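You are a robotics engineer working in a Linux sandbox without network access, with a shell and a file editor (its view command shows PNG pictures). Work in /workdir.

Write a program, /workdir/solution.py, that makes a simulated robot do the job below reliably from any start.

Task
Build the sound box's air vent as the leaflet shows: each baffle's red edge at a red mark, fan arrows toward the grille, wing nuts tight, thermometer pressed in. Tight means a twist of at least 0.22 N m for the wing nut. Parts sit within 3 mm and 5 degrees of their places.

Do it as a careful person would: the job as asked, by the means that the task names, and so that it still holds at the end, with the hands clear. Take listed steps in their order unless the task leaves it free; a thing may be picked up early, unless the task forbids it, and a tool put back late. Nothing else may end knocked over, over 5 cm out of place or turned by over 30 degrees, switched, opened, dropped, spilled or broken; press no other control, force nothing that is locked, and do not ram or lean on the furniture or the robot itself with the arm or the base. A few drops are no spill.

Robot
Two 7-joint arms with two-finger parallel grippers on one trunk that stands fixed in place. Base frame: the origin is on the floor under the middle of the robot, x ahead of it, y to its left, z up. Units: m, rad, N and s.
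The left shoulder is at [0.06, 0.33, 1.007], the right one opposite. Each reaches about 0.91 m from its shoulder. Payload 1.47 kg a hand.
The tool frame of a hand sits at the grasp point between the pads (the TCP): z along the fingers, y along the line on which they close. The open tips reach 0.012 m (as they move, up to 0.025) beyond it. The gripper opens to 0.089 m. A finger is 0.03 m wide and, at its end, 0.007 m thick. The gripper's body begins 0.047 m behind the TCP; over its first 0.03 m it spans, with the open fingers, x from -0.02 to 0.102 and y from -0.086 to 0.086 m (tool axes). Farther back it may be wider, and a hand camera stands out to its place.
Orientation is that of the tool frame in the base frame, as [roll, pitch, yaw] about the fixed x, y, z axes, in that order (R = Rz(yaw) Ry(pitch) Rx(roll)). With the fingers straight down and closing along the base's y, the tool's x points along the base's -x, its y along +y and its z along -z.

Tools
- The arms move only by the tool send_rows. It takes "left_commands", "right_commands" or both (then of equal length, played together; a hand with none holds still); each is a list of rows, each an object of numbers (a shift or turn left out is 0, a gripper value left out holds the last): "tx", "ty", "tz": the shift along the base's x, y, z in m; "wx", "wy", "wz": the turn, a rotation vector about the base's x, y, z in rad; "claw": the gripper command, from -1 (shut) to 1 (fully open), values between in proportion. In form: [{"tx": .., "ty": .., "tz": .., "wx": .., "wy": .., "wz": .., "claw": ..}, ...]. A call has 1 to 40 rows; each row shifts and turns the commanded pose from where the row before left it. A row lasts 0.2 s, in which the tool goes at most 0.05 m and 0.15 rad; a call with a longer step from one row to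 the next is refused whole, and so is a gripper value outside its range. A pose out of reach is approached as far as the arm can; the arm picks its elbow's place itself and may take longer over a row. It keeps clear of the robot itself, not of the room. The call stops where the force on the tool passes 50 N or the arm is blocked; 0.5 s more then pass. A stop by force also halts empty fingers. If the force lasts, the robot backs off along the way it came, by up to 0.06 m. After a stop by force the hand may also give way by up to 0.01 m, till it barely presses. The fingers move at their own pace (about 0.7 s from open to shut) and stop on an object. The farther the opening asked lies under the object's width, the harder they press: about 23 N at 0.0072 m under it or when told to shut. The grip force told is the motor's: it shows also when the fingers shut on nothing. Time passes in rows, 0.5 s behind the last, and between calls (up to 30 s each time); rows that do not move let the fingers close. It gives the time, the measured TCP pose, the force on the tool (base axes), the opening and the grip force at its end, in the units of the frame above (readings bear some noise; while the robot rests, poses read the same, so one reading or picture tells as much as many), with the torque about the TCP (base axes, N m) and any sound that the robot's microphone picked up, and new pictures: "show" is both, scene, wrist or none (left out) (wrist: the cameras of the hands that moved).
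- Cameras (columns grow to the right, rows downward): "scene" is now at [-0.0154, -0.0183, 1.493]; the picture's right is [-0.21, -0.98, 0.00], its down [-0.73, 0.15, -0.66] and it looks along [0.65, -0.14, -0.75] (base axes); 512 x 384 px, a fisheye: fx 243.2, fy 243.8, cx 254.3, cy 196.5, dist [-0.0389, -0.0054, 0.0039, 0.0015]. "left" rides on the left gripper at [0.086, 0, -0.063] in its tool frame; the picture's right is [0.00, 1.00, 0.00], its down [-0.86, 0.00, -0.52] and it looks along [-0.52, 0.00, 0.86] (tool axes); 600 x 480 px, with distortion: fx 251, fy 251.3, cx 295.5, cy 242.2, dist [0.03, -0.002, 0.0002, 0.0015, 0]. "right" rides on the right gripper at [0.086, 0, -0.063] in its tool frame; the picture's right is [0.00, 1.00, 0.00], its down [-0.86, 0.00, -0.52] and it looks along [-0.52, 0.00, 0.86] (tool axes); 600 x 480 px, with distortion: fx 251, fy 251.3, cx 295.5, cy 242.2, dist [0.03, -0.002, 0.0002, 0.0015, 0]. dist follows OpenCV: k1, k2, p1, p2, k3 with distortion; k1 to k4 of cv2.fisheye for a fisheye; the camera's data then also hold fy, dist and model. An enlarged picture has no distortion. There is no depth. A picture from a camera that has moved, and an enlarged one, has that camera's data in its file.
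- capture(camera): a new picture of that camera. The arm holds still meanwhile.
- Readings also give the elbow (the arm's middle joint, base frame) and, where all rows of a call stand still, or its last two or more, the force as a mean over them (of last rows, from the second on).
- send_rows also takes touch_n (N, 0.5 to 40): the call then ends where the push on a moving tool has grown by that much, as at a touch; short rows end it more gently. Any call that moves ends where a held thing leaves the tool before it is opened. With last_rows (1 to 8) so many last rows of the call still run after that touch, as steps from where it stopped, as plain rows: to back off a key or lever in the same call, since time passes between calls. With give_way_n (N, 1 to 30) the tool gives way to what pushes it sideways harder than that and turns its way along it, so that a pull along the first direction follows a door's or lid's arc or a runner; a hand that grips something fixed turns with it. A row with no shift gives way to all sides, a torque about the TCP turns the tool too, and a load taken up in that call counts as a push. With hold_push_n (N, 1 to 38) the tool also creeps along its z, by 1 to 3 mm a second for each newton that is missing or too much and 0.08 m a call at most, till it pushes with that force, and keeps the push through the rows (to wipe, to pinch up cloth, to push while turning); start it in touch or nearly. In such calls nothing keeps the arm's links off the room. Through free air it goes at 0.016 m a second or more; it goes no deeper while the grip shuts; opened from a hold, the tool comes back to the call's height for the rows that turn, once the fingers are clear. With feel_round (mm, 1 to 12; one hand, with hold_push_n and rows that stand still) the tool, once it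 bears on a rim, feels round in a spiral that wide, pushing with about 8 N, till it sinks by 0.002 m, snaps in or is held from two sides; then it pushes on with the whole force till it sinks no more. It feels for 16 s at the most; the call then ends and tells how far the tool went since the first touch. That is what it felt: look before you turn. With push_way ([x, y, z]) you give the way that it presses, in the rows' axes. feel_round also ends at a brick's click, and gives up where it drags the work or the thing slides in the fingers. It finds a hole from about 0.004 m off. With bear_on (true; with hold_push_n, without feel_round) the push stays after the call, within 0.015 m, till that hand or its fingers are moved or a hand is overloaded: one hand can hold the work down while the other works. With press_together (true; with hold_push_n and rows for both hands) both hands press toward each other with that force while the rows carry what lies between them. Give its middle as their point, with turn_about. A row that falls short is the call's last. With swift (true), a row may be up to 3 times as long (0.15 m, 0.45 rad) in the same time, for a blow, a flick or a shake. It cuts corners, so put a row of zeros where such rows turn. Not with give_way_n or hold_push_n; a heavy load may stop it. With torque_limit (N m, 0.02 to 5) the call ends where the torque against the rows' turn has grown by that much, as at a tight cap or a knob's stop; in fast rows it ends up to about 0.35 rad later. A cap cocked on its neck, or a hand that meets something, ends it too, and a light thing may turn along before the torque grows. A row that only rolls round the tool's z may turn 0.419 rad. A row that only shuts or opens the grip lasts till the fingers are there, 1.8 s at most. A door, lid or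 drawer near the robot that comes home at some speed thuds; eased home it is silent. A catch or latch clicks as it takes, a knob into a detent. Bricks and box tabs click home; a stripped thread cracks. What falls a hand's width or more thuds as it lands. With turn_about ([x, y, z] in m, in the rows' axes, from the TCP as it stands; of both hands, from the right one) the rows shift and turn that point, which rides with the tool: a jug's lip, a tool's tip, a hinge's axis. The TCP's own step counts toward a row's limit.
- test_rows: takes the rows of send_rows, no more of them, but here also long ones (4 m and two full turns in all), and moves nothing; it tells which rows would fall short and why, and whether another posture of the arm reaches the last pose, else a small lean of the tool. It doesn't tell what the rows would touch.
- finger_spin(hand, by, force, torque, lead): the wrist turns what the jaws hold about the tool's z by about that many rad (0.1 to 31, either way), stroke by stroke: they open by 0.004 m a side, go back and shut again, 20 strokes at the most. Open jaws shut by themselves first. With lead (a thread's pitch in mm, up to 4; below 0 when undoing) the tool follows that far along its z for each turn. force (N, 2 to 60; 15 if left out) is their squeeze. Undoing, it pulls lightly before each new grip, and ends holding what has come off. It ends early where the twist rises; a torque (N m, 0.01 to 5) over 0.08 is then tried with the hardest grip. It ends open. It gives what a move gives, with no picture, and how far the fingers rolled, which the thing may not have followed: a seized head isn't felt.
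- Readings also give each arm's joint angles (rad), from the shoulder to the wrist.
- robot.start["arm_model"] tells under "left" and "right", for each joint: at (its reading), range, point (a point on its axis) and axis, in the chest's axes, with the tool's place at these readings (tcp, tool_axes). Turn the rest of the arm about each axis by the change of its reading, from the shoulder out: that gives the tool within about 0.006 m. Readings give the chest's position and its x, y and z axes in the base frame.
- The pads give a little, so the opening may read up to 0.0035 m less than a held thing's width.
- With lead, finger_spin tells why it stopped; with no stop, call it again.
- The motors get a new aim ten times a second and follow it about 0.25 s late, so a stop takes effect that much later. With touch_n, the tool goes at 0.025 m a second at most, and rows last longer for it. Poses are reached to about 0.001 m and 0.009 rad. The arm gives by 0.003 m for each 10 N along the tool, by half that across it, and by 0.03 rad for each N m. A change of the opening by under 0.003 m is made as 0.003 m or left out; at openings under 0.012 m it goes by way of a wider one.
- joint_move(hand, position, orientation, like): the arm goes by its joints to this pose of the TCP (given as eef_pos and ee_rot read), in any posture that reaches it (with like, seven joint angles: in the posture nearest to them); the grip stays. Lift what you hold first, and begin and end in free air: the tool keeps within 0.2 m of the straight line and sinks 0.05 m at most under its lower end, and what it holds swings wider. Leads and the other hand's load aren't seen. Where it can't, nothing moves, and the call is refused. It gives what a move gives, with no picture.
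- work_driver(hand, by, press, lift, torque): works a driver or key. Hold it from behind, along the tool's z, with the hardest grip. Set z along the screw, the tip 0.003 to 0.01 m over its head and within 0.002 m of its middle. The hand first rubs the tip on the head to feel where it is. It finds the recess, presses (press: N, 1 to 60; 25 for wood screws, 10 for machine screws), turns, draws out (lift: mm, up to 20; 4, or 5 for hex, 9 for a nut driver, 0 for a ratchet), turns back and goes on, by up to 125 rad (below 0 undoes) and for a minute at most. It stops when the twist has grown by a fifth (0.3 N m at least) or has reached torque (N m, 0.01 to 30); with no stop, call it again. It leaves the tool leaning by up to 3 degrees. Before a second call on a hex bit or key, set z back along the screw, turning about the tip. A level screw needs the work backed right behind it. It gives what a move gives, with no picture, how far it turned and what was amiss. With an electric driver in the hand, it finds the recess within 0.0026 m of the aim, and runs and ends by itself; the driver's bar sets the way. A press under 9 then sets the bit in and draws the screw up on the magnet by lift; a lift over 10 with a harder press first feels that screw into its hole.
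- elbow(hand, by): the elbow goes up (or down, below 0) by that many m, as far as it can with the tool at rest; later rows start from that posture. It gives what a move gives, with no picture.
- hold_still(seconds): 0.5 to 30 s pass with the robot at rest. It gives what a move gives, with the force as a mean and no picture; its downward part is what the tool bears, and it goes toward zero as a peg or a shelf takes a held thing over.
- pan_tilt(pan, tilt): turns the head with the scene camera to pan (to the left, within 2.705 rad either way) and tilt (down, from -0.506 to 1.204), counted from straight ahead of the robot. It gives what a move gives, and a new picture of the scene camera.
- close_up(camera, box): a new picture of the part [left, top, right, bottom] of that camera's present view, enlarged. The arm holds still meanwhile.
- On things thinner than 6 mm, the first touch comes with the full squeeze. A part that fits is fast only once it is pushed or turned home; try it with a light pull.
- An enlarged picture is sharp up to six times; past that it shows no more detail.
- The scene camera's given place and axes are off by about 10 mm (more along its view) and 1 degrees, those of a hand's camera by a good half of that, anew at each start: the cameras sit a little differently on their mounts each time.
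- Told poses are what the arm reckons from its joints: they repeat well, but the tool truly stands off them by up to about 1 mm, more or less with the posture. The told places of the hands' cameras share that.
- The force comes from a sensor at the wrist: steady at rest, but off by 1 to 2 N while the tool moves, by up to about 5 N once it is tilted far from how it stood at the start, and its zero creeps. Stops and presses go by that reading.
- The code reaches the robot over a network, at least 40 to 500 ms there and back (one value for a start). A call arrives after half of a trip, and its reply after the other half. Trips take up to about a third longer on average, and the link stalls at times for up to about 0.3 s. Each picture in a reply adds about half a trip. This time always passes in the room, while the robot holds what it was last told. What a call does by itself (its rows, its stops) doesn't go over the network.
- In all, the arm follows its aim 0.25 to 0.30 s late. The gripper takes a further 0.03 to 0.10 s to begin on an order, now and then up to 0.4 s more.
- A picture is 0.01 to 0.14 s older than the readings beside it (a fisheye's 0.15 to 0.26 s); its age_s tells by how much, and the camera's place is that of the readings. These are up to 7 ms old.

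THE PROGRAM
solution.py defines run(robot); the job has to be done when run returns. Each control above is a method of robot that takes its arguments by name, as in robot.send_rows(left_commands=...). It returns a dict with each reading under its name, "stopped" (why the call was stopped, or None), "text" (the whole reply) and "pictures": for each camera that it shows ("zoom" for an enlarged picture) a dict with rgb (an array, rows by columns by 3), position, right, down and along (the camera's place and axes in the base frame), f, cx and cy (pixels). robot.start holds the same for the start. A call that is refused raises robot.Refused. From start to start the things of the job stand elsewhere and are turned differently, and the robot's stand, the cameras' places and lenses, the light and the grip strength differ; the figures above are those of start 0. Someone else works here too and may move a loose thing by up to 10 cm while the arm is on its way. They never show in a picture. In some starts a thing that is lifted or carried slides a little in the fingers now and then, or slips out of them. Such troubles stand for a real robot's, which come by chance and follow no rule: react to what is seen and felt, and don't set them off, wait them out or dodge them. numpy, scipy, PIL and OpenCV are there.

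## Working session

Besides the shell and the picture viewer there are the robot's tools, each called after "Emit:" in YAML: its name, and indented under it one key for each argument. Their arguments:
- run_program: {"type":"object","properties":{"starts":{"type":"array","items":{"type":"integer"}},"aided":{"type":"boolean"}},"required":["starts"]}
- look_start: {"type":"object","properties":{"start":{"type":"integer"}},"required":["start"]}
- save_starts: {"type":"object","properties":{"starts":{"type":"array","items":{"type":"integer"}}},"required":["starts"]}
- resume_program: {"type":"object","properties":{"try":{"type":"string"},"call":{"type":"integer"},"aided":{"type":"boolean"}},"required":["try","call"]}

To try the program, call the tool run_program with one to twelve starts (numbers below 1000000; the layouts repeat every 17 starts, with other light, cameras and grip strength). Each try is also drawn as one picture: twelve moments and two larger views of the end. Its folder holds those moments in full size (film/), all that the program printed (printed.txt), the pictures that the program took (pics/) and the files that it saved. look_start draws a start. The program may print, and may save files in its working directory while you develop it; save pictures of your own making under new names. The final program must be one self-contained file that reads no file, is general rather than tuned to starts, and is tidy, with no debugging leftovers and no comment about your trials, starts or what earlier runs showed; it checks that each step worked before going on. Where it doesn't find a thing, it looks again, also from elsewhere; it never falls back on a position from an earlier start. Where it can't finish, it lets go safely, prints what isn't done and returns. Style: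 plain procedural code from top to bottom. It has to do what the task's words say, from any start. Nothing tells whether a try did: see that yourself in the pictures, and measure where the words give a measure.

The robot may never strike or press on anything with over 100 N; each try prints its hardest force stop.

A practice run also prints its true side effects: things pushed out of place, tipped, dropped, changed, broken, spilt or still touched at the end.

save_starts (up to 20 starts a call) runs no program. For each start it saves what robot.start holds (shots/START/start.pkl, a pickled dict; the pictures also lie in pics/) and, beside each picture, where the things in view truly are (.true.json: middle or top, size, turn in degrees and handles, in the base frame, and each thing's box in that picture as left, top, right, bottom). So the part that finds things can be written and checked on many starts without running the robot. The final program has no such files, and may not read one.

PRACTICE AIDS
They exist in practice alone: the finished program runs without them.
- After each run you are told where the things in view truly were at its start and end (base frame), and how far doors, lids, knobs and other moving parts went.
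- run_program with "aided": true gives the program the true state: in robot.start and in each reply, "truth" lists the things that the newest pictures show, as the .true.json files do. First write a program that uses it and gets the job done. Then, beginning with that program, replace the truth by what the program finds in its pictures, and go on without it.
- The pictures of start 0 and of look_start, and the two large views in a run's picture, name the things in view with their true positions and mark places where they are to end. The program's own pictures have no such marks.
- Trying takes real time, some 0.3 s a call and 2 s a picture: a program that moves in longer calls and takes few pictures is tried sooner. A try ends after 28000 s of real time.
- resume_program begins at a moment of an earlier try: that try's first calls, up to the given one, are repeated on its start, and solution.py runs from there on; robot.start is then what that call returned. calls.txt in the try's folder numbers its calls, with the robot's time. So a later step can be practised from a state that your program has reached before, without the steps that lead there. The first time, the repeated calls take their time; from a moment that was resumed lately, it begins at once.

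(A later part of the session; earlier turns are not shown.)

```bash
cd /workdir; cat dev/p1_arm.py dev/p2_shapes.py
```

```text
"""Builds the sound box's air vent as its leaflet shows."""
import itertools

import cv2
import numpy as np
from scipy.optimize import least_squares
from scipy.spatial.transform import Rotation

MM = 0.001
TABLE = 0.73
UP = np.array([0.0, 0.0, 1.0])
HANDS = ("right", "left")
OTHER = {"left": "right", "right": "left"}
SIDE = {"left": 1.0, "right": -1.0}
ROW = ("tx", "ty", "tz", "wx", "wy", "wz")
STILL = {"tx": 0.0}

NOW = {}      # the robot and its newest readings
AIM = {}      # hand -> the pose it was last told to take
LENS = {}     # camera -> a whole picture of it, for its focal length and size
MOUNT = {}    # camera -> its pose on what carries it
PLACE = {}    # thing -> its pose in the base frame
BUILT = {}    # part that is in its place -> its pose in the duct's frame
HELD = {}     # hand -> (thing, its pose in the tool frame)
DOUBT = {}    # part whose pose is not sure -> the point at which it was last known
HOME = {}     # thing that was moved aside -> the pose to which it goes back
FAILED = []   # the tool poses of grasps that ended in trouble


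class Trouble(Exception):
    """A step did not work."""


# ---------------------------------------------------------------- poses

def unit(v):
    v = np.asarray(v, float)
    return v / np.maximum(np.linalg.norm(v, axis=-1, keepdims=True), 1e-12)


def shift(x=0.0, y=0.0, z=0.0):
    """Pure shifts as 4x4 poses; arrays give stacks of poses."""
    p = np.stack(np.broadcast_arrays(x, y, z), -1)
    T = np.tile(np.eye(4), p.shape[:-1] + (1, 1))
    T[..., :3, 3] = p
    return T


def turn(axis, degrees):
    """Pure turns about "x", "y" or "z" as 4x4 poses."""
    a = np.radians(degrees)
    i, j = {"x": (1, 2), "y": (2, 0), "z": (0, 1)}[axis]
    T = np.tile(np.eye(4), np.shape(a) + (1, 1))
    T[..., i, i] = T[..., j, j] = np.cos(a)
    T[..., j, i] = np.sin(a)
    T[..., i, j] = -np.sin(a)
    return T


def inverse(T):
    out = np.zeros_like(T)
    out[..., :3, :3] = np.swapaxes(T[..., :3, :3], -1, -2)
    out[..., :3, 3:] = -out[..., :3, :3] @ T[..., :3, 3:]
    out[..., 3, 3] = 1.0
    return out


def carry(T, points):
    """Points (n, 3) taken through one pose or a stack of poses."""
    return points @ np.swapaxes(T[..., :3, :3], -1, -2) + T[..., None, :3, 3]


def combine(*stacks):
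    """All products of one pose out of each stack."""
    out = np.eye(4)[None]
    for stack in stacks:
        out = (out[:, None] @ np.reshape(stack, (1, -1, 4, 4))).reshape(-1, 4, 4)
    return out


def nudge(T, step):
    """T shifted by step[:3] and turned about its own origin by the rotation vector step[3:]."""
    step = np.asarray(step, float)
    out = np.tile(T, step.shape[:-1] + (1, 1))
    out[..., :3, :3] = Rotation.from_rotvec(step[..., 3:]).as_matrix() @ T[:3, :3]
    out[..., :3, 3] += step[..., :3]
    return out


def between(A, B):
    """The step that nudges A onto B."""
    return np.r_[B[:3, 3] - A[:3, 3], Rotation.from_matrix(B[:3, :3] @ A[:3, :3].T).as_rotvec()]


def apart(A, B, lever=0.05):
    """How far two poses differ, with their turn counted at the end of a lever."""
    step = between(A, B)
    return np.linalg.norm(step[:3]) + lever * np.linalg.norm(step[3:])


def heading(v):
    return np.degrees(np.arctan2(v[1], v[0]))


# ---------------------------------------------------------------- the robot's calls

def call(control, **arguments):
    reply = getattr(NOW["robot"], control)(**arguments)
    NOW.update(reply)
    for hand, (name, grip) in HELD.items():
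        PLACE[name] = tool(hand) @ grip
    return reply


def tool(hand):
    T = shift(*NOW[hand + "_eef_pos"])
    T[:3, :3] = Rotation.from_euler("xyz", NOW[hand + "_ee_rot"]).as_matrix()
    return T


def joints(hand):
    return np.array(NOW[hand + "_joint angles"], float)


def opening(hand):
    return NOW[hand + "_grip_width"]


def force(hand):
    return np.array(NOW[hand + "_contact_force"], float)


def rest():
    call("hold_still", seconds=0.5)


def send(hand, rows, **options):
    """Plays rows and keeps track of the commanded pose. Tells whether nothing stopped the hand."""
    stopped = call("send_rows", **{hand + "_commands": rows}, **options)["stopped"]
    for row in rows:
        AIM[hand] = nudge(AIM[hand], [row.get(key, 0.0) for key in ROW])
    if stopped or "hold_push_n" in options or "give_way_n" in options:
        AIM[hand] = tool(hand)
    if hand in HELD and "left the tool" in str(stopped):
        raise Trouble("the %s slipped out of the fingers" % kind(HELD[hand][0]))
    return not stopped


def rows_for(step, stride=0.03, sweep=0.12):
    count = int(max(1, np.ceil(np.linalg.norm(step[:3]) / stride), np.ceil(np.linalg.norm(step[3:]) / sweep)))
    count = min(count, 38)
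    return [dict(zip(ROW, (np.asarray(step) / count).tolist()))] * count


def glide(hand, goal, stride=0.03, **options):
    """Goes straight to a pose. Tells whether nothing stopped the hand."""
    return send(hand, rows_for(between(AIM[hand], goal), stride) + [STILL], **options)


def jaws(hand, width):
    send(hand, [{"claw": float(np.clip(width / 0.0444 - 1.0, -1.0, 1.0))}])


# ---------------------------------------------------------------- the arms' kinematics

UPPER_ARM = np.array([0.0525, 0.0, 0.293])
FOREARM = np.array([-0.0775, 0.0, 0.3425])
WRIST_TO_TOOL = np.array([-0.076, 0.0, 0.2468])
JOINT_LOW = np.array([-3.054, -2.024, -3.054, -0.052, -3.054, -1.658, -3.054])
JOINT_HIGH = np.array([3.054, 2.059, 3.054, 3.159, 3.054, 3.106, 3.054])
STRETCH = 0.646


def shoulder(hand):
    return np.array([0.06, 0.33 * SIDE[hand], 1.007])


def joint_signs(hand):
    return np.where(np.arange(7) % 2 == 0, -SIDE[hand], 1.0)


def forward(hand, q):
    """The tool's poses for postures (n, 7), and balls (centres, radii) that cover the arm."""
    q = np.degrees(np.atleast_2d(q) * joint_signs(hand)).T
    upper = shift(*shoulder(hand)) @ turn("z", q[0]) @ turn("y", q[1]) @ turn("z", q[2])
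    fore = upper @ shift(*UPPER_ARM) @ turn("y", q[3])
    wrist = fore @ shift(*FOREARM) @ turn("z", q[4]) @ turn("y", q[5])
    T = wrist @ shift(*WRIST_TO_TOOL) @ turn("z", q[6] + 180.0)
    centres = np.concatenate([
        carry(upper, np.array([[0, 0, 0], [0, 0, 0.17], UPPER_ARM])),
        carry(fore, np.array([[-0.07, 0, 0.08], [-0.0775, 0, 0.16], [-0.0775, 0, 0.25], FOREARM])),
        carry(wrist, np.array([[-0.07, 0, 0.01], [-0.076, 0, 0.06]]))], 1)
    return T, centres, np.array([0.125, 0.07, 0.085, 0.06, 0.055, 0.06, 0.07, 0.055, 0.048])


def stretch_needed(hand, T):
    """The least distance from shoulder to wrist with which tool poses can be taken."""
    axis = T[..., :3, 2]
    line = T[..., :3, 3] - WRIST_TO_TOOL[2] * axis - shoulder(hand)
    along = np.sum(line * axis, -1)
    across = np.linalg.norm(line - along[..., None] * axis, axis=-1)
    return np.hypot(along, across + WRIST_TO_TOOL[0])


def postures(hand, T):
    """All postures that give a tool pose, found for a fine series of last joint angles."""
    q7 = np.radians(np.arange(-168.0, 168.1, 2.0))
    wrist = T @ turn("z", -180.0 - np.degrees(q7)) @ shift(*-WRIST_TO_TOOL)
    line = wrist[:, :3, 3] - shoulder(hand)
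    span = np.linalg.norm(line, axis=1)
    a, b = np.linalg.norm(UPPER_ARM), np.linalg.norm(FOREARM)
    straight = np.arctan2(UPPER_ARM[0], UPPER_ARM[2]) - np.arctan2(FOREARM[0], FOREARM[2])
    q4 = straight + np.arccos(np.clip((span ** 2 - a * a - b * b) / (2 * a * b), -1, 1))
    unbend = turn("y", -np.degrees(q4))[:, :3, :3]
    local = unit(unbend @ UPPER_ARM + FOREARM)
    line = unit(line)
    hinge = wrist[:, :3, 1]
    lean = np.sum(hinge * line, 1)
    first = unit(hinge - lean[:, None] * line)
    share = -local[:, 2] * lean / np.sqrt(np.maximum(1 - lean ** 2, 1e-9))
    left_over = local[:, 0] ** 2 - share ** 2
    found = []
    for branch, flip in itertools.product((1, -1), (1, -1)):
        z = (local[:, 2:] * line + share[:, None] * first
             + branch * np.sqrt(np.maximum(left_over, 0))[:, None] * np.cross(line, first))
        x = (line - local[:, 2:] * z) / local[:, :1]
        fore = np.stack([x, np.cross(z, x), z], 2)
        U = fore @ unbend
        W = np.swapaxes(fore, 1, 2) @ wrist[:, :3, :3]
        q = np.stack([np.arctan2(flip * U[:, 1, 2], flip * U[:, 0, 2]), flip * np.arccos(np.clip(U[:, 2, 2], -1, 1)),
                      np.arctan2(flip * U[:, 2, 1], -flip * U[:, 2, 0]), q4, np.arctan2(-W[:, 0, 1], W[:, 1, 1]),
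                      np.arctan2(-W[:, 2, 0], W[:, 2, 2]), q7], 1) * joint_signs(hand)
        fine = (left_over > 0) & (span < STRETCH) & (span > 0.2) & (np.abs(q[:, 0]) < 2.0)
        found.append(q[fine & np.all((q > JOINT_LOW + 0.1) & (q < JOINT_HIGH - 0.1), 1)])
    return np.concatenate(found)


def strain(q):
    """How awkward postures are: twisted, or near the ends of the joints."""
    room = np.minimum(q - JOINT_LOW, JOINT_HIGH - q)
    return (0.5 * q[..., 2] ** 2 + 0.12 * q[..., 4] ** 2 + 4.0 * np.sum(np.maximum(0.5 - room, 0) ** 2, -1)
            + 2.0 * np.maximum(-0.8 - q[..., 5], 0))


def posture_for(hand, poses, near=None):
    """The easiest posture for the first pose from which the others are near, and its strain; else None."""
    q = postures(hand, poses[0])
    cost = strain(q)
    if near is not None:
        cost = cost + 0.1 * np.abs(q - near).sum(1)
    for T in poses[1:]:
        onward = postures(hand, T)
        if not len(q) or not len(onward):
            return None
        jump = np.abs(q[:, None] - onward[None]).max(2)
        cost = cost + np.where(jump < 0.9, jump + strain(onward), np.inf).min(1) / (len(poses) - 1)
    order = np.argsort(cost)[:12]
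    order = order[np.isfinite(cost[order])]
    if not len(order):
        return None
    _, centres, radii = forward(hand, q[order])
    order = order[clearance(centres, radii) > 0.01]
    return (q[order[0]], cost[order[0]]) if len(order) else None


# ---------------------------------------------------------------- keeping clear

ROOMY = 0.05    # wider gaps count as this one


def fingertip(width):
    """How far the fingers reach beyond the TCP at an opening."""
    return np.sqrt(0.05 ** 2 - (width / 2 - 0.0105) ** 2) - 0.025


def hand_balls(width):
    """Balls (centres, radii) in the tool frame that cover fingers, gripper and camera."""
    half, tip = width / 2 / MM, fingertip(width) / MM
    balls = [(94, 0, -79, 19), (70, 0, -98, 9), (50, 0, -111, 9), (-42, 0, -100, 27),
             (0, 0, -135, 44), (0, 0, -170, 50)]
    for s in (1, -1):
        balls += [(x, s * (half + 3.5), tip - z, 3.5) for x in (-11.5, -4, 4, 11.5) for z in (3.5, 11, 19, 27, 35)]
        balls += [(x, s * (half + 7), tip - z, 6) for x in (-4, 4) for z in (16, 28)]
        balls += [(x, s * (half + 9), tip - 44, 8) for x in (-7, 7)]
        balls += [(0, s * (half + 22), tip - 60, 13), (0, s * (0.75 * half + 41), -44 - 0.5 * half, 12)]
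        balls += [(0, s * y, z, r) for y, z, r in ((10, -45, 15), (11, -66, 24), (32, -66, 24), (22, -100, 32))]
    balls = np.array(balls) * MM
    return balls[:, :3], balls[:, 3]


def clearance(centres, radii, skip=()):
    """For each set of balls (k, n, 3): the least gap to the table and to the things on it."""
    gap = np.full(len(centres), ROOMY) if "table" in skip else (centres[..., 2] - radii).min(1) - TABLE
    carried = [name for name, _ in HELD.values()]
    for name, T in PLACE.items():
        if name not in skip and name not in carried:
            gap = np.minimum(gap, gap_to(name, T, centres, radii))
    return gap


def gap_to(name, T, centres, radii):
    solids, hull = shape(name)["solids"], carry(T, shape(name)["hull"])
    radii = np.broadcast_to(radii, centres.shape[:2])
    near = np.ones(radii.shape, bool)
    for k, (low, high) in enumerate(zip(hull.min(0), hull.max(0))):
        near &= np.abs(centres[..., k] - (low + high) / 2) < radii + (high - low) / 2 + ROOMY
    gap = np.full(radii.shape, ROOMY)
    local = ((centres[near] - T[:3, 3]) @ T[:3, :3]).T[:, None]
    over = np.maximum(solids[:, 0].T[..., None] - local, local - solids[:, 1].T[..., None])
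    gap[near] = (np.sqrt(np.sum(np.maximum(over, 0) ** 2, 0)) + np.minimum(over.max(0), 0)).min(0) - radii[near]
    return gap.min(1)


def hand_and_load(hand):
    points, sizes = hand_balls(opening(hand))
    if hand in HELD:
        name, grip = HELD[hand]
        load = carry(grip, shape(name)["hull"])
        points, sizes = np.r_[points, load], np.r_[sizes, np.full(len(load), 2 * MM)]
    return points, sizes


def arm_balls(hand, q):
    """Balls that cover arm, hand and load in each of the postures."""
    (T, centres, radii), (points, sizes) = forward(hand, q), hand_and_load(hand)
    return np.concatenate([centres, carry(T, points)], 1), np.r_[radii, sizes]


def arms_gap(hand, q, other_q):
    centres, radii = arm_balls(hand, q)
    others, sizes = arm_balls(OTHER[hand], other_q)
    return np.array([(np.linalg.norm(c[:, None] - others[0], axis=2) - radii[:, None] - sizes).min() for c in centres])


def freedom(hand, way):
    """What share of the wanted room the arm has on a way through postures. Near its ends less is wanted."""
    q = np.concatenate([np.linspace(a, b, int(np.abs(b - a).max() / 0.06) + 8) for a, b in zip(way, way[1:])])
    gap = np.minimum(clearance(*arm_balls(hand, q)), arms_gap(hand, q, joints(OTHER[hand])))
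    tcp = forward(hand, q)[0][:, :3, 3]
    for share in (1.0, 0.7, 0.5, 0.3):
        wanted = [gap[k] - 0.25 * abs(gap[k]) + 0.1 * share ** 2 * np.linalg.norm(tcp - tcp[k], axis=1) for k in (0, -1)]
        if np.all(gap >= np.minimum(np.min(wanted, 0), 0.025 * share)):
            return share
    return 0.0


def joint_move(hand, end):
    """Moves the arm by its joints. Tells whether the robot took the order."""
    T = forward(hand, end)[0][0]
    try:
        reply = call("joint_move", hand=hand, position=T[:3, 3].tolist(), like=end.tolist(),
                     orientation=Rotation.from_matrix(T[:3, :3]).as_euler("xyz").tolist())
    except NOW["robot"].Refused:
        return False
    if reply["stopped"]:
        rest()
        AIM[hand] = tool(hand)
        raise Trouble("the %s arm was stopped: %s" % (hand, reply["stopped"]))
    AIM[hand] = T
    return True


def swing(hand, end):
    """Follows the straight way in the joints, in pieces that bow only a little."""
    start = joints(hand)
    line = forward(hand, np.linspace(start, end, 13))[0][:, :3, 3]
    bow = line - np.linspace(line[0], line[-1], 13)
    if np.linalg.norm(bow, axis=1).max() > 0.1 or bow[:, 2].min() < -0.03 or not joint_move(hand, end):
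        if np.abs(end - start).max() < 0.1:
            raise Trouble("the %s arm found no way" % hand)
        swing(hand, (start + end) / 2)
        swing(hand, end)


def drawn_back(hand, q, height):
    """A posture like q with the tool higher up and, where need be, nearer to the shoulder."""
    T = forward(hand, q)[0][0]
    inward = unit((shoulder(hand) - T[:3, 3]) * [1, 1, 0])
    for back in (0.0, 0.02, 0.05, 0.1, 0.15):
        options = postures(hand, shift(*(height * UP + back * inward)) @ T)
        if len(options):
            return options[np.argmin(np.abs(options - q).sum(1))]
    return q


def draw_clear(hand):
    """Lifts a load straight up, or draws an empty hand straight back, till it has room."""
    way, room = (UP, 0.04) if hand in HELD else (-AIM[hand][:3, 2], 0.015)
    lengths = np.arange(0.0, 0.13, 0.01)
    poses = shift(*np.outer(way, lengths)) @ AIM[hand]
    points, sizes = hand_and_load(hand)
    worth = np.minimum(clearance(carry(poses, points), sizes), room) - 0.05 * lengths
    best = np.argmax(worth - (stretch_needed(hand, poses) > STRETCH - 0.01))
    if best:
        glide(hand, poses[best], 0.015)


def ways_between(hand, start, end):
    """Ways from one posture to another, the plainest first."""
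    for rises in sorted(itertools.product((0, 0.06, 0.14, 0.25), repeat=2), key=sum):
        yield [start] + [drawn_back(hand, q, rise) for q, rise in zip((start, end), rises) if rise] + [end]
    chance = np.random.default_rng(int(NOW["time"]))
    for rises in chance.uniform(0.02, 0.25, (60, 3)):
        middle = np.clip(chance.normal((start + end) / 2, 0.3), JOINT_LOW + 0.2, JOINT_HIGH - 0.2)
        yield [start] + [drawn_back(hand, q, rise) for q, rise in zip((start, middle, end), rises)] + [end]


def travel(hand, end):
    """Takes the arm to a posture through free air."""
    if np.abs(joints(hand) - end).max() < 0.01:
        return
    draw_clear(hand)
    best, most = None, 0.0
    for way in ways_between(hand, joints(hand), end):
        share = freedom(hand, way)
        if share > most:
            best, most = way, share
        if most == 1.0:
            break
    if not best:
        raise Trouble("no free way for the %s arm" % hand)
    for q in best[1:]:
        swing(hand, q)
    rest()


def pointing_down(yaw):
    """The tool pointing down, with its camera on the side that yaw names."""
    return turn("z", yaw) @ turn("x", 180.0)


def park(hand):
    """Takes the arm to its own side, out of the way, with its camera looking toward the middle of the table."""
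    q = postures(hand, shift(0.30, 0.60 * SIDE[hand], 1.06) @ pointing_down(115.0 * SIDE[hand]) @ turn("y", -20.0))
    travel(hand, q[np.argmin(strain(q))])
    if hand not in HELD and opening(hand) < 0.085:
        jaws(hand, 0.089)


# ---------------------------------------------------------------- the things' shapes, in mm

SLOTS = {"filter": -136, "fan": 108, "grille": 149}
RED_MARKS = ((-88, 1), (8, 1), (-40, -1), (56, -1))    # place along the duct and wall, in the leaflet's order
STUDS = (-187, 187)
THERMOMETER_HOLE = 80
PLATES = {"baffle": (18, 47), "filter": (14, 47), "grille": (6, 47), "fan": (25, 46)}    # thickness, half side
SHAPES = {}


def kind(name):
    return name.rstrip(" 0123456789")


def shape(name):
    """Solids, upright rods, edges (point, tangent, two normals) and patches (point, normal, area, colour)."""
    if kind(name) not in SHAPES:
        parts = {"solids": [], "screens": [], "rods": [], "edges": [], "patches": []}
        draw(kind(name), parts)
        made = {"solids": np.array(parts["solids"], float) * MM,
                "screens": np.array(parts["screens"], float).reshape(-1, 2, 3) * MM,
                "rods": np.array(parts["rods"], float).reshape(-1, 3) * MM,
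                "edges": np.array(parts["edges"], float) * ([MM] * 3 + [1] * 9),
                "patches": np.array(parts["patches"], float) * ([MM] * 3 + [1] * 3 + [MM * MM, 1])}
        made["hull"] = np.concatenate([box_outline(low, high) for low, high in made["solids"]])
        made["middle"] = (made["hull"].min(0) + made["hull"].max(0)) / 2
        made["radius"] = np.linalg.norm(made["hull"] - made["middle"], axis=1).max()
        SHAPES[kind(name)] = made
    return SHAPES[kind(name)]


def box_outline(low, high):
    return np.array(list(itertools.product(*[np.linspace(a, b, int((b - a) / 0.04) + 2) for a, b in zip(low, high)])))


def spread(low, high, pitch):
    count = max(1, int(round((high - low) / pitch)))
    return low + (np.arange(count) + 0.5) * (high - low) / count


def add_line(parts, a, b, normal, other=None, pitch=4.0, trim=0.5):
    a, b = np.array(a, float), np.array(b, float)
    for s in spread(trim, np.linalg.norm(b - a) - trim, pitch):
        parts["edges"].append(np.r_[a + s * unit(b - a), unit(b - a), normal, normal if other is None else other])


def add_ring(parts, x, z, radius, facing, rim, count=16):
    for a in spread(0, 2 * np.pi, 2 * np.pi / count):
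        out, face = np.array([np.cos(a), np.sin(a), 0]), facing * UP
        parts["edges"].append(np.r_[[x, 0, z] + radius * out, np.cross(UP, out), face, out if rim else face])


def add_patch(parts, low, high, normal, colour, pitch=8.0):
    grid = list(itertools.product(*[spread(min(a, b), max(a, b), pitch) for a, b in zip(low, high)]))
    area = np.prod([abs(b - a) for a, b in zip(low, high) if a != b]) / len(grid)
    parts["patches"] += [np.r_[p, normal, area, list(COLOURS).index(colour)] for p in grid]


def add_box(parts, low, high, colour=None, trim=3.0, pitch=4.0, solid=True):
    """A box that hides what is behind it; with a colour, its faces count too."""
    ends, axes = np.array([low, high], float), np.eye(3)
    parts["screens"].append(ends)
    if solid:
        parts["solids"].append(ends)
    for i, j, k in ((0, 1, 2), (1, 2, 0), (2, 0, 1)):
        length = ends[1, k] - ends[0, k]
        for s, t in itertools.product((0, 1), (0, 1)):
            a = ends[0].copy()
            a[i], a[j] = ends[s, i], ends[t, j]
            if length > 3 * trim:
                add_line(parts, a, a + length * axes[k], (2 * s - 1) * axes[i], (2 * t - 1) * axes[j], pitch, trim)
        for s in (0, 1) if colour else ():
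            face = ends.copy()
            face[:, k] = ends[s, k]
            add_patch(parts, face[0], face[1], (2 * s - 1) * axes[k], colour, 2.5 * pitch)


def add_plate(parts, thick, half, colour, corner=3.0):
    """The rim of a square plate with round corners; x is its normal."""
    t, (X, Y, Z) = thick / 2, np.eye(3)
    parts["screens"] += [[[-t, -a, -b], [t, a, b]] for a, b in ((half, half - corner), (half - corner, half))]
    for out, along in ((Y, Z), (Z, -Y), (-Y, -Z), (-Z, Y)):
        a, b = half * (out - along), half * (out + along)
        add_patch(parts, a - t * X, b + t * X, out, colour, 4.0 + thick / 8)
        for s in (1, -1):
            add_line(parts, a + s * t * X, b + s * t * X, out, s * X, 3.0, corner + 1)
        for angle in spread(0, np.pi / 2, np.pi / 8):
            n = [np.cos(angle + d) * out + np.sin(angle + d) * along for d in (0, -np.pi / 16, np.pi / 16)]
            p = (half - corner) * (out + along) + corner * n[0]
            add_line(parts, p - t * X, p + t * X, 0.5 * n[1], 0.5 * n[2], (thick - 2) / 5, 1.0)


def add_frame(parts, x, half, window, colour, filling):
    """Both faces of a square frame."""
    X = np.eye(3)[0]
    for s, e in itertools.product((1, -1), (1, -1)):
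        add_patch(parts, [s * x, -half, e * window], [s * x, half, e * half], s * X, colour)
        add_patch(parts, [s * x, e * window, -window], [s * x, e * half, window], s * X, colour)
        if filling:
            add_patch(parts, [s * x, 0, -window], [s * x, e * window, window], s * X, filling, 12.0)
            add_line(parts, [s * x, -window, e * window], [s * x, window, e * window], s * X)
            add_line(parts, [s * x, e * window, -window], [s * x, e * window, window], s * X)


def add_rod(parts, low, high, radius, colour):
    parts["rods"].append([low, high, radius])
    parts["solids"].append([[-radius, -radius, low], [radius, radius, high]])
    for a, z in itertools.product(spread(0, 2 * np.pi, np.pi / 6), spread(low, high, 5.0)) if colour else ():
        out = np.array([np.cos(a), np.sin(a), 0])
        area = radius * np.pi / 6 * (high - low) / len(spread(low, high, 5.0))
        parts["patches"].append(np.r_[radius * out + z * UP, out, area, list(COLOURS).index(colour)])


def draw(what, parts):
    """The duct's x points to its outlet and its y to its near wall; a baffle's y to its red edge."""
    X, Y, Z = np.eye(3)
    if what == "duct":
        parts["solids"].append([[-197, -57, 0], [197, 57, 9]])
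        for s in (1, -1):
            wall, bar = sorted((48 * s, 57 * s)), sorted((177 * s, 197 * s))
            blocks = [[[-197, wall[0], 0], [197, wall[1], 105]], [[bar[0], -48, 93], [bar[1], 48, 105]]]
            parts["screens"] += blocks
            parts["solids"] += blocks + [[[187 * s - 3, -3, 105], [187 * s + 3, 3, 120]],
                                         [[-150, 45 * s - 3, 9], [159, 45 * s + 3, 103]]]
            add_line(parts, [-197, 57 * s, 105], [197, 57 * s, 105], Z, pitch=6)
            add_line(parts, [-177, 48 * s, 105], [177, 48 * s, 105], Z, pitch=8)
            add_line(parts, [197 * s, -57, 105], [197 * s, 57, 105], Z)
            add_line(parts, [177 * s, -48, 105], [177 * s, 48, 105], Z, pitch=6)
            for e in (1, -1):
                add_line(parts, [197 * e, 57 * s, 0], [197 * e, 57 * s, 105], 0.5 * e * X, 0.5 * s * Y, 6, 3)
            add_patch(parts, [-197, 57 * s, 0], [197, 57 * s, 105], s * Y, "wood", 18)
            add_patch(parts, [-197, 48 * s, 105], [197, 57 * s, 105], Z, "wood", 16)
            add_patch(parts, [177 * s, -48, 105], [197 * s, 48, 105], Z, "wood", 16)
        for x, s in RED_MARKS:
            add_patch(parts, [x - 10, 48 * s, 105], [x + 10, 57 * s, 105], Z, "red", 5)
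            for e in (10, -10):
                add_line(parts, [x + e, 48 * s, 105], [x + e, 57 * s, 105], Z, pitch=1.2, trim=1)
    elif what in ("lid", "closed duct"):
        top = 9 if what == "lid" else 114
        add_box(parts, [-35, -9, top], [35, 9, top + 24], trim=99)
        add_box(parts, [-197, -57, 0], [197, 57, top], trim=999)
        add_patch(parts, [-197, -57, top], [197, 57, top], Z, "wood", 12)
        add_ring(parts, THERMOMETER_HOLE, top, 5.15, 1, False, 24)
        for s in (1, -1):
            add_line(parts, [-197, 57 * s, top], [197, 57 * s, top], Z, pitch=5, trim=3)
            add_line(parts, [197 * s, -57, top], [197 * s, 57, top], Z, trim=3)
            if what == "lid":
                add_ring(parts, 187 * s, top, 3.65, 1, False)
            else:
                add_patch(parts, [-197, 57 * s, 0], [197, 57 * s, top], s * Y, "wood", 18)
    elif what == "stud":
        add_rod(parts, -5.5, -1, 3.0, "steel")
        add_ring(parts, 0, 0, 2.0, 1, False, 24)
    elif what == "baffle":
        parts["solids"] += [[[-3, -47, -47], [3, 47, 47]], [[-9, -39.5, -43], [9, 5.5, 43]]]
        add_plate(parts, 6, 47, "wood")
        parts["patches"] = [np.r_[p[:7], list(COLOURS).index("red")] if abs(p[2]) > 46.9 and 8.5 < p[1] < 43.8 else p
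                            for p in parts["patches"]]
        parts["screens"].append([[-9, -39.5, -43], [9, 5.5, 43]])
        for s, e in itertools.product((1, -1), (1, -1)):
            add_patch(parts, [9 * s, -39.5, 0], [9 * s, 5.5, 43 * e], s * X, "black", 11)
            add_patch(parts, [3 * s, -39.5, 43 * e], [9 * s, 5.5, 43 * e], e * Z, "black")
            add_patch(parts, [3 * s, 8.5, 38 * e], [3 * s, 43.8, 47 * e], s * X, "red")
            add_line(parts, [3 * s, 8.5, 38 * e], [3 * s, 38.5, 38 * e], s * X)
            y = 26.15 + 17.65 * s
            add_line(parts, [-3, y, 47 * e], [3, y, 47 * e], e * Z, pitch=0.8, trim=1)
    elif what in ("filter", "grille"):
        t = PLATES[what][0] / 2
        colour, filling = ("white", "blue") if what == "filter" else ("green", None)
        parts["solids"].append([[-t, -47, -47], [t, 47, 47]])
        add_plate(parts, 2 * t, 47, colour)
        add_frame(parts, t, 47, 38, colour, filling)
    elif what == "fan":
        parts["solids"].append([[-12.5, -46, -46], [12.5, 46, 46]])
        add_plate(parts, 25, 46, "black", 4.0)
        add_frame(parts, 12.5, 46, 30, "black", None)
    elif what == "wing nut":
        add_rod(parts, 0, 10, 6.5, "steel")
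        parts["solids"] = [[[-7, -7, 0], [7, 7, 10]], [[-19, -1.5, 6], [19, 1.5, 18]]]
        parts["screens"] += [[[-a, -b, 0.5], [a, b, 9.5]] for a, b in ((5.5, 2.5), (4.3, 4.3), (2.5, 5.5))]
        for z, radius, facing in ((10, 6.0, 1), (0, 7.1, -1)):
            add_ring(parts, 0, z, radius, facing, True, 24)
            add_ring(parts, 0, z, 3.25, facing, False)
            for a in spread(0, 2 * np.pi, np.pi / 6):
                x, y = 4.6 * np.cos(a), 4.6 * np.sin(a)
                add_patch(parts, [x - 1.3, y - 1.3, z], [x + 1.3, y + 1.3, z], facing * Z, "steel")
        for s, e in itertools.product((1, -1), (1.5, -1.5)):
            wing = np.array([[x * s, e, z] for x, z in ((6, 10.6), (12, 19), (17.3, 19), (19.3, 15.5), (18.7, 11), (7.5, 1.8))])
            for a, b in zip(wing, wing[1:]):
                out = s * unit(np.cross(b - a, Y))
                add_line(parts, a, b, out if out[2] > 0.5 else 0.5 * out, e * Y, 0.7 if out[2] > 0.9 else 1.5)
            add_patch(parts, [11 * s, 0, 19], [18 * s, e, 19], Z, "steel", 2.0)
            for x, z in ((7, 5), (9.5, 8), (12, 11)):
                add_patch(parts, [x * s, e, z], [(x + 5.5) * s, e, z + 6], unit(e * Y), "steel", 3.0)
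    elif what == "thermometer":
        add_rod(parts, -6, 6, 21.0, "steel")
        add_rod(parts, -10, -6, 9.5, "black")
        add_rod(parts, -14, -10, 5.3, "black")
        add_rod(parts, -69, -18, 1.75, "steel")
        add_ring(parts, 0, 5.6, 20.8, 1, True, 40)
        add_ring(parts, 0, -5.6, 20.8, -1, True, 40)
        add_ring(parts, 0, -10, 9.4, -1, True, 16)
        add_ring(parts, 0, -18, 3.4, -1, True, 12)
        parts["screens"] += [[[-a, -b, -5], [a, b, 5]] for a, b in ((20, 5), (17.5, 11), (14.6, 14.6), (11, 17.5), (5, 20))]
        for x, y, s in itertools.product(spread(-21, 21, 5), spread(-21, 21, 5), (1, -1)):
            colour = "black" if s < 0 and np.hypot(x, y) < 9.5 else "steel"
            if np.hypot(x, y) < 20.5:
                add_patch(parts, [x - 2.6, y - 2.6, 6 * s], [x + 2.6, y + 2.6, 6 * s], s * Z, colour)
    elif what == "rack":
        add_box(parts, [-100, -60, 0], [100, 60, 22], "brown", 5)
    elif what == "nut holder":
        add_box(parts, [-90, -30, 0], [90, 30, 60], "brown", 5)
        parts["solids"] += [[[x - 2, -2, 60], [x + 2, 2, 65]] for x in (-60, -5, 5, 60)]
    elif what == "leaflet":
        add_box(parts, [-210, -148, -20], [210, 148, 0], trim=999)
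        add_patch(parts, [-210, -148, 0], [210, 148, 0], Z, "white", 16)
        for s in (1, -1):
            add_line(parts, [-210, 148 * s, 0], [210, 148 * s, 0], Z, pitch=12)
            add_line(parts, [210 * s, -148, 0], [210 * s, 148, 0], Z, pitch=12)
```

```bash
cd /workdir; cat dev/p3_see.py dev/p4_edges.py
```

```text
# ---------------------------------------------------------------- pictures

def told_pose(picture):
    T = shift(*picture["position"])
    T[:3, :3] = Rotation.from_matrix(np.array([picture["right"], picture["down"], picture["along"]]).T).as_matrix()
    return T


def eye(view):
    return view["carrier"] @ MOUNT[view["camera"]]


def project(view, points):
    local = carry(inverse(eye(view)), points)
    return view["f"] * local[..., :2] / np.maximum(local[..., 2:], 1e-3) + [view["cx"], view["cy"]]


def arms_now():
    return {hand: (tool(hand), opening(hand), joints(hand)) for hand in HANDS}


def close_view(camera, points):
    """An enlarged picture of the space that the points take up."""
    lens = LENS[camera]
    size, centre = np.array(lens["rgb"].shape[1::-1]), np.array([lens["cx"], lens["cy"]])
    if camera in HANDS:
        spots = project(dict(lens, camera=camera, carrier=tool(camera)), points)
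    else:
        rays = unit(carry(inverse(told_pose(lens) @ MOUNT[camera]), points))
        spots = centre + lens["f"] * unit(rays[:, :2]) * np.arccos(rays[:, 2:])
    spots = np.clip(spots, 0, size)
    half = np.minimum(np.maximum(np.ptp(spots, axis=0) / 2, 40), size / 2)
    middle = np.clip((spots.min(0) + spots.max(0)) / 2, half, size - half)
    picture = call("close_up", camera=camera, box=[int(v) for v in np.r_[middle - half, middle + half]])["pictures"]["zoom"]
    return dict(picture, camera=camera, carrier=tool(camera) if camera in HANDS else told_pose(picture), arms=arms_now())


def head_view():
    """The whole work place in one sharp picture, put together from enlarged ones."""
    lens = LENS["scene"] = call("pan_tilt", pan=-0.12, tilt=0.85)["pictures"]["scene"]
    f, cx, cy = 900.0, 850.0, 400.0
    rgb = np.zeros((1020, 1700, 3), np.uint8)
    for row, column in itertools.product((0, 1), (0, -1, 1)):
        angles = np.array([0.48 * column - 0.25, 0.42 * row - 0.40, 0.48 * column + 0.25, 0.42 * row + 0.08])
        box = lens["f"] * angles + [lens["cx"], lens["cy"]] * 2
        piece = call("close_up", camera="scene", box=[int(v) for v in box])["pictures"]["zoom"]
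        k = f / piece["f"]
        onto = np.array([[k, 0, cx - k * piece["cx"]], [0, k, cy - k * piece["cy"]]])
        covered = cv2.warpAffine(np.ones(piece["rgb"].shape[:2], np.float32), onto, rgb.shape[1::-1]) > 0.999
        laid = cv2.warpAffine(piece["rgb"], onto, rgb.shape[1::-1])
        filled = rgb.any(2)
        both = covered & filled
        exposure = np.median((rgb[both] + 0.5) / (laid[both] + 0.5), 0) if both.any() else 1.0
        rgb[covered & ~filled] = np.clip(laid[covered & ~filled] * exposure, 1, 255)
    return {"rgb": rgb, "f": f, "cx": cx, "cy": cy, "camera": "scene", "carrier": told_pose(piece), "arms": arms_now()}


def around(name, margin, T=None):
    """The corners of a thing's bounding box, grown by a margin."""
    hull = shape(name)["hull"]
    corners = np.array(list(itertools.product(*zip(hull.min(0) - margin, hull.max(0) + margin))))
    return carry(PLACE[name] if T is None else T, corners)


def square(point, half):
    return point + half * np.array([[1, 0, 0], [-1, 0, 0], [0, 1, 0], [0, -1, 0]])


def middle_of(name):
    return carry(PLACE[name], shape(name)["middle"][None])[0]


def aim_camera(hand, target, distance, side=0.0, lean=0.0, toward=0.0):
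    """Takes the hand to where its camera looks down on a point, with the camera near one side of the hand."""
    outward = heading(target - shoulder(hand))
    options = list(itertools.product((0, -40, 40, -80, 80), (0, 12, 24, 36, 48), (0, -25, 25, -60, 60), (1, 1.2, 1.5)))
    options.sort(key=lambda o: abs(o[0] - toward) / 4 + abs(o[1] - lean) + abs(o[2]) + 60 * o[3])
    for bearing, slant, roll, scale in options:
        T = (shift(*target) @ turn("z", outward + bearing) @ turn("y", -slant)
             @ pointing_down(side + roll - bearing - 90) @ shift(z=-distance * scale) @ turn("x", -12.0)
             @ inverse(MOUNT[hand]))
        found = posture_for(hand, [T], joints(hand)) if stretch_needed(hand, T) < STRETCH - 0.01 else None
        if found and strain(found[0]) < 1.2 and clearance(*arm_balls(hand, found[0]))[0] > 0.04:
            try:
                return travel(hand, found[0])
            except Trouble:
                continue
    raise Trouble("the %s hand finds no place to look from" % hand)


# ---------------------------------------------------------------- fitting a shape to the edges in pictures

def behind(boxes, T, points, origin, margin):
    """Which points are hidden from an origin by boxes that stand at T."""
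    points, origin = ((points - T[:3, 3]) @ T[:3, :3]).T[:, None], (origin - T[:3, 3]) @ T[:3, :3]
    low, high = ((ends.T[..., None] - points) / (origin[:, None, None] - points + 1e-9)
                 for ends in (boxes[:, 0] - margin, boxes[:, 1] + margin))
    enter, leave = np.minimum(low, high).max(0), np.maximum(low, high).min(0)
    return ((enter < leave) & (leave > 0) & (enter < 1)).any(0)


def finger_boxes(width):
    half, tip = width / 2 / MM, fingertip(width) / MM
    boxes = np.array([[[-15, half, tip - 38], [15, half + 7, tip]], [[-9, half, tip - 38], [9, half + 13, tip - 9]],
                      [[-17, half + 1, -60], [17, half + 28, tip - 34]], [[-30, 0, -110], [30, half + 45, -42]]])
    return np.sort(np.r_[boxes, boxes * [1, -1, 1]], axis=1) * MM


def behind_arms(view, points, margin):
    origin, hidden = eye(view)[:3, 3], np.zeros(len(points), bool)
    for hand, (pose, width, q) in view["arms"].items():
        hidden |= behind(finger_boxes(width), pose, points, origin, margin)
        if hand != view["camera"]:
            _, centres, radii = forward(hand, q)
            palm, sizes = hand_balls(width)
            centres = np.r_[centres[0], carry(pose, palm[sizes > 0.018])] - origin
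            along = np.clip(unit(points - origin) @ centres.T, 0, np.linalg.norm(points - origin, axis=1)[:, None])
            squared = np.sum(centres ** 2, 1) + along ** 2 - 2 * along * (unit(points - origin) @ centres.T)
            hidden |= np.any(squared < (np.r_[radii, sizes[sizes > 0.018]] + margin) ** 2, 1)
    return hidden


def in_sight(name, T, view, points):
    """Which of a thing's points lie in the picture with nothing known in front of them."""
    origin, points = eye(view)[:3, 3], carry(T, points)
    spots = project(view, points)
    seen = np.all((spots > 4) & (spots < np.array(view["rgb"].shape[1::-1]) - 5), 1)
    for other, place in dict(PLACE, **{name: T}).items():
        seen[seen] = ~behind(shape(other)["screens"], place, points[seen], origin, -0.3 * MM)
    seen[seen] = ~behind_arms(view, points[seen], 0.6 * MM)
    return seen


def outline(name, T, view):
    """The points of a thing's edges that a picture should show, and the edges' normals in the picture."""
    origin = carry(inverse(T), eye(view)[None, :3, 3])[0]
    edges = shape(name)["edges"]
    a, b = (np.sum((origin - edges[:, :3]) * edges[:, k:k + 3], 1) for k in (6, 9))
    sharp = np.linalg.norm(edges[:, 6:9], axis=1) > 0.9
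    lines = [edges[(a * b < 0) | (sharp & (a > 0)), :6]]
    for (low, high, radius), side in itertools.product(shape(name)["rods"], (1, -1)):
        if np.hypot(*origin[:2]) > 1.2 * radius:
            angle = np.arctan2(origin[1], origin[0]) + side * np.arccos(radius / np.hypot(*origin[:2]))
            lines.append([[radius * np.cos(angle), radius * np.sin(angle), z, 0, 0, 1] for z in spread(low, high, min(2.5 * MM, (high - low) / 6))])
    lines = np.concatenate(lines)
    lines = lines[in_sight(name, T, view, lines[:, :3])]
    run = unit(project(view, carry(T, lines[:, :3] + 0.1 * MM * lines[:, 3:])) - project(view, carry(T, lines[:, :3])))
    return lines[:, :3], run[:, ::-1] * [1, -1]


def across(view, T, points, normals):
    """Where edge points fall in the picture, counted along the edges' normals."""
    return np.sum(project(view, carry(T, points)) * normals, -1)


def tolerance(view, T, points):
    """By how many pixels a true edge may miss its place in the shape."""
    return np.hypot(0.5, 0.25 * MM * view["f"] / carry(inverse(eye(view)) @ T, points)[:, 2])


def edge_strength(view, T, points, normals, reach):
    """How clearly the picture shows an edge of the right direction, pixel by pixel to both sides of each point."""
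    if "slopes" not in view:
        smooth = cv2.GaussianBlur(np.log(view["rgb"].astype(np.float32) + 20.0), (0, 0), 1.0)
        smooth -= 0.5 * smooth.mean(2, keepdims=True)
        view["slopes"] = [cv2.Sobel(smooth, -1, k, 1 - k, scale=0.125) for k in (1, 0)]
    run = normals[:, None, ::-1] * [1, -1]
    line = project(view, carry(T, points))[:, None] + np.arange(-reach, reach + 1)[:, None] * normals[:, None]
    dx, dy = (np.mean([cv2.remap(slope, (line + k * run).astype(np.float32), None, cv2.INTER_LINEAR)
                       for k in (-2, 0, 2)], 0) for slope in view["slopes"])
    nx, ny = normals.T[:, :, None, None]
    return np.maximum(np.linalg.norm(dx * nx + dy * ny, axis=2) - 1.5 * np.linalg.norm(dx * ny - dy * nx, axis=2), 0)


def peaks_of(strength):
    """The worth (0 to 1) of each peak of edge strength, and its offset from the middle to a part of a pixel."""
    before, here, after = strength[:, :-2], strength[:, 1:-1], strength[:, 2:]
    worth = ((here > before) & (here >= after)) * here ** 2 / (here ** 2 + 0.008 ** 2 + 0.01 * here)
    part = 0.5 * (after - before) / np.maximum(2 * here - before - after, 1e-9)
    return worth, np.arange(here.shape[1]) - here.shape[1] // 2 + np.clip(part, -0.5, 0.5)


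def matches(name, T, view, slack):
    """Edge points, their normals, where the nearest clear edges lie, their worth and their tolerance."""
    points, normals = outline(name, T, view)
    if not len(points):
        return points, normals, np.zeros(0), np.zeros(0), np.zeros(0)
    sigma = tolerance(view, T, points)
    worth, offset = peaks_of(edge_strength(view, T, points, normals, int(2.5 * slack * sigma.max()) + 2))
    best = np.arange(len(points)), np.argmax(worth * np.exp(-0.5 * (offset / (slack * sigma[:, None])) ** 2), 1)
    return points, normals, across(view, T, points, normals) + offset[best], worth[best], sigma


def play(mm, degrees, frame=np.eye(4)):
    """The likely steps by which a pose may be off: shifts along and turns about a frame's axes."""
    sizes = np.r_[np.broadcast_to(mm, 3) * MM, np.radians(np.broadcast_to(degrees, 3))]
    return (sizes[:, None] * np.kron(np.eye(2), frame[:3, :3].T))[sizes > 0]


def snap(name, T, views, steps):
    """The mix of steps with which most of a thing's edges fall on edges of the pictures."""
    lines = []
    for view in views:
        points, normals = outline(name, T, view)
        if len(points):
            rate = (across(view, nudge(T, 0.01 * steps), points, normals) - across(view, T, points, normals)) / 0.01
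            scale = np.linalg.norm(rate, axis=0).mean()
            worth, _ = peaks_of(edge_strength(view, T, points, normals, int(min(4 * scale + 6, 200))))
            lines.append((rate, scale, tolerance(view, T, points).mean(), worth))
    chance = np.random.default_rng(0)
    best = np.zeros((1, len(steps)))
    for scatter in (1.3, 0.5, 0.25, 0.12, 0.06, 0.03):
        mixes = np.r_[best, best[np.arange(1500) % len(best)] + scatter * chance.normal(size=(1500, len(steps)))]
        score = -0.5 * np.sum(mixes ** 2, 1)
        for rate, scale, sigma, worth in lines:
            width = max(sigma, 0.15 * scatter * scale)
            wide = np.max([np.roll(worth, k, 1) * np.exp(-0.5 * (k / width) ** 2)
                           for k in range(-int(2 * width + 1), int(2 * width + 2))], 0)
            wide[:, [0, -1]] = 0
            index = np.clip(mixes @ rate + worth.shape[1] / 2, 0, worth.shape[1] - 1).astype(int)
            score += wide[np.arange(len(wide)), index].sum(1)
        best = mixes[np.argsort(-score)[:int(4 + 30 * scatter)]]
    return best[0]


def fit(name, T, views, steps):
    """The pose near T at which a thing's edges fit the pictures, and the share of them that do."""
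    mix, share = snap(name, T, views, steps), 0.0
    for slack in (3.0, 2.0, 1.5, 1.2):
        pose = nudge(T, mix @ steps)
        normal, pull, hits = np.eye(len(steps)), -mix, []
        for view in views:
            points, normals, found, worth, sigma = matches(name, pose, view, slack)
            here = across(view, pose, points, normals)
            rate = (across(view, nudge(T, mix @ steps + 0.01 * steps), points, normals) - here) / (0.01 * sigma)
            miss = (found - here) / sigma
            weight = 0.3 * worth / (1 + (miss / slack) ** 2) ** 2
            normal, pull = normal + (rate * weight) @ rate.T, pull + rate @ (weight * miss)
            hits += list((worth > 0.25) & (np.abs(miss) < 2.0))
        mix = mix + np.linalg.solve(normal, pull)
        share = np.sum(hits) / max(len(hits), 20 * len(views))
    return nudge(T, mix @ steps), share


def anchor(view, name):
    """Corrects a picture's viewpoint a little, so that it shows a thing where that is known to be."""
    seen, share = fit(name, PLACE[name], [view], play((2.5, 2.5, 1.5), (0.15, 0.15, 0.4)))
    view["carrier"] = PLACE[name] @ inverse(seen) @ view["carrier"]
    return share > 0.6


def mount_misses(x, hand, mount, duct, views, found):
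    MOUNT[hand], PLACE["duct"] = nudge(mount, x[:6] @ play(5, 0.5)), nudge(duct, x[6:] @ play((20, 20, 0), (0, 0, 2)))
    misses = [(across(view, PLACE["duct"], points, normals) - at) * np.sqrt(worth) / sigma
              for view, (points, normals, at, worth, sigma) in zip(views, found)]
    return np.concatenate(misses + [x])


def fit_mount(hand, views, poses):
    """Finds how a hand's camera sits on it from the duct's poses in its pictures. Tells whether all agree."""
    mount, duct = MOUNT[hand], PLACE["duct"]
    x = np.zeros(9)
    for slack in (1.5, 3.0, 2.0):
        found = [matches("duct", T, view, slack) for T, view in zip(poses, views)]
        x = least_squares(mount_misses, x, args=(hand, mount, duct, views, found), loss="soft_l1").x
        mount_misses(x, hand, mount, duct, views, found)
        poses = [PLACE["duct"]] * len(views)
    agree = min(fit("duct", PLACE["duct"], [view], play(0.2, 0.03))[1] for view in views) > 0.8
    if not agree:
        MOUNT[hand], PLACE["duct"] = mount, duct
    return agree
```

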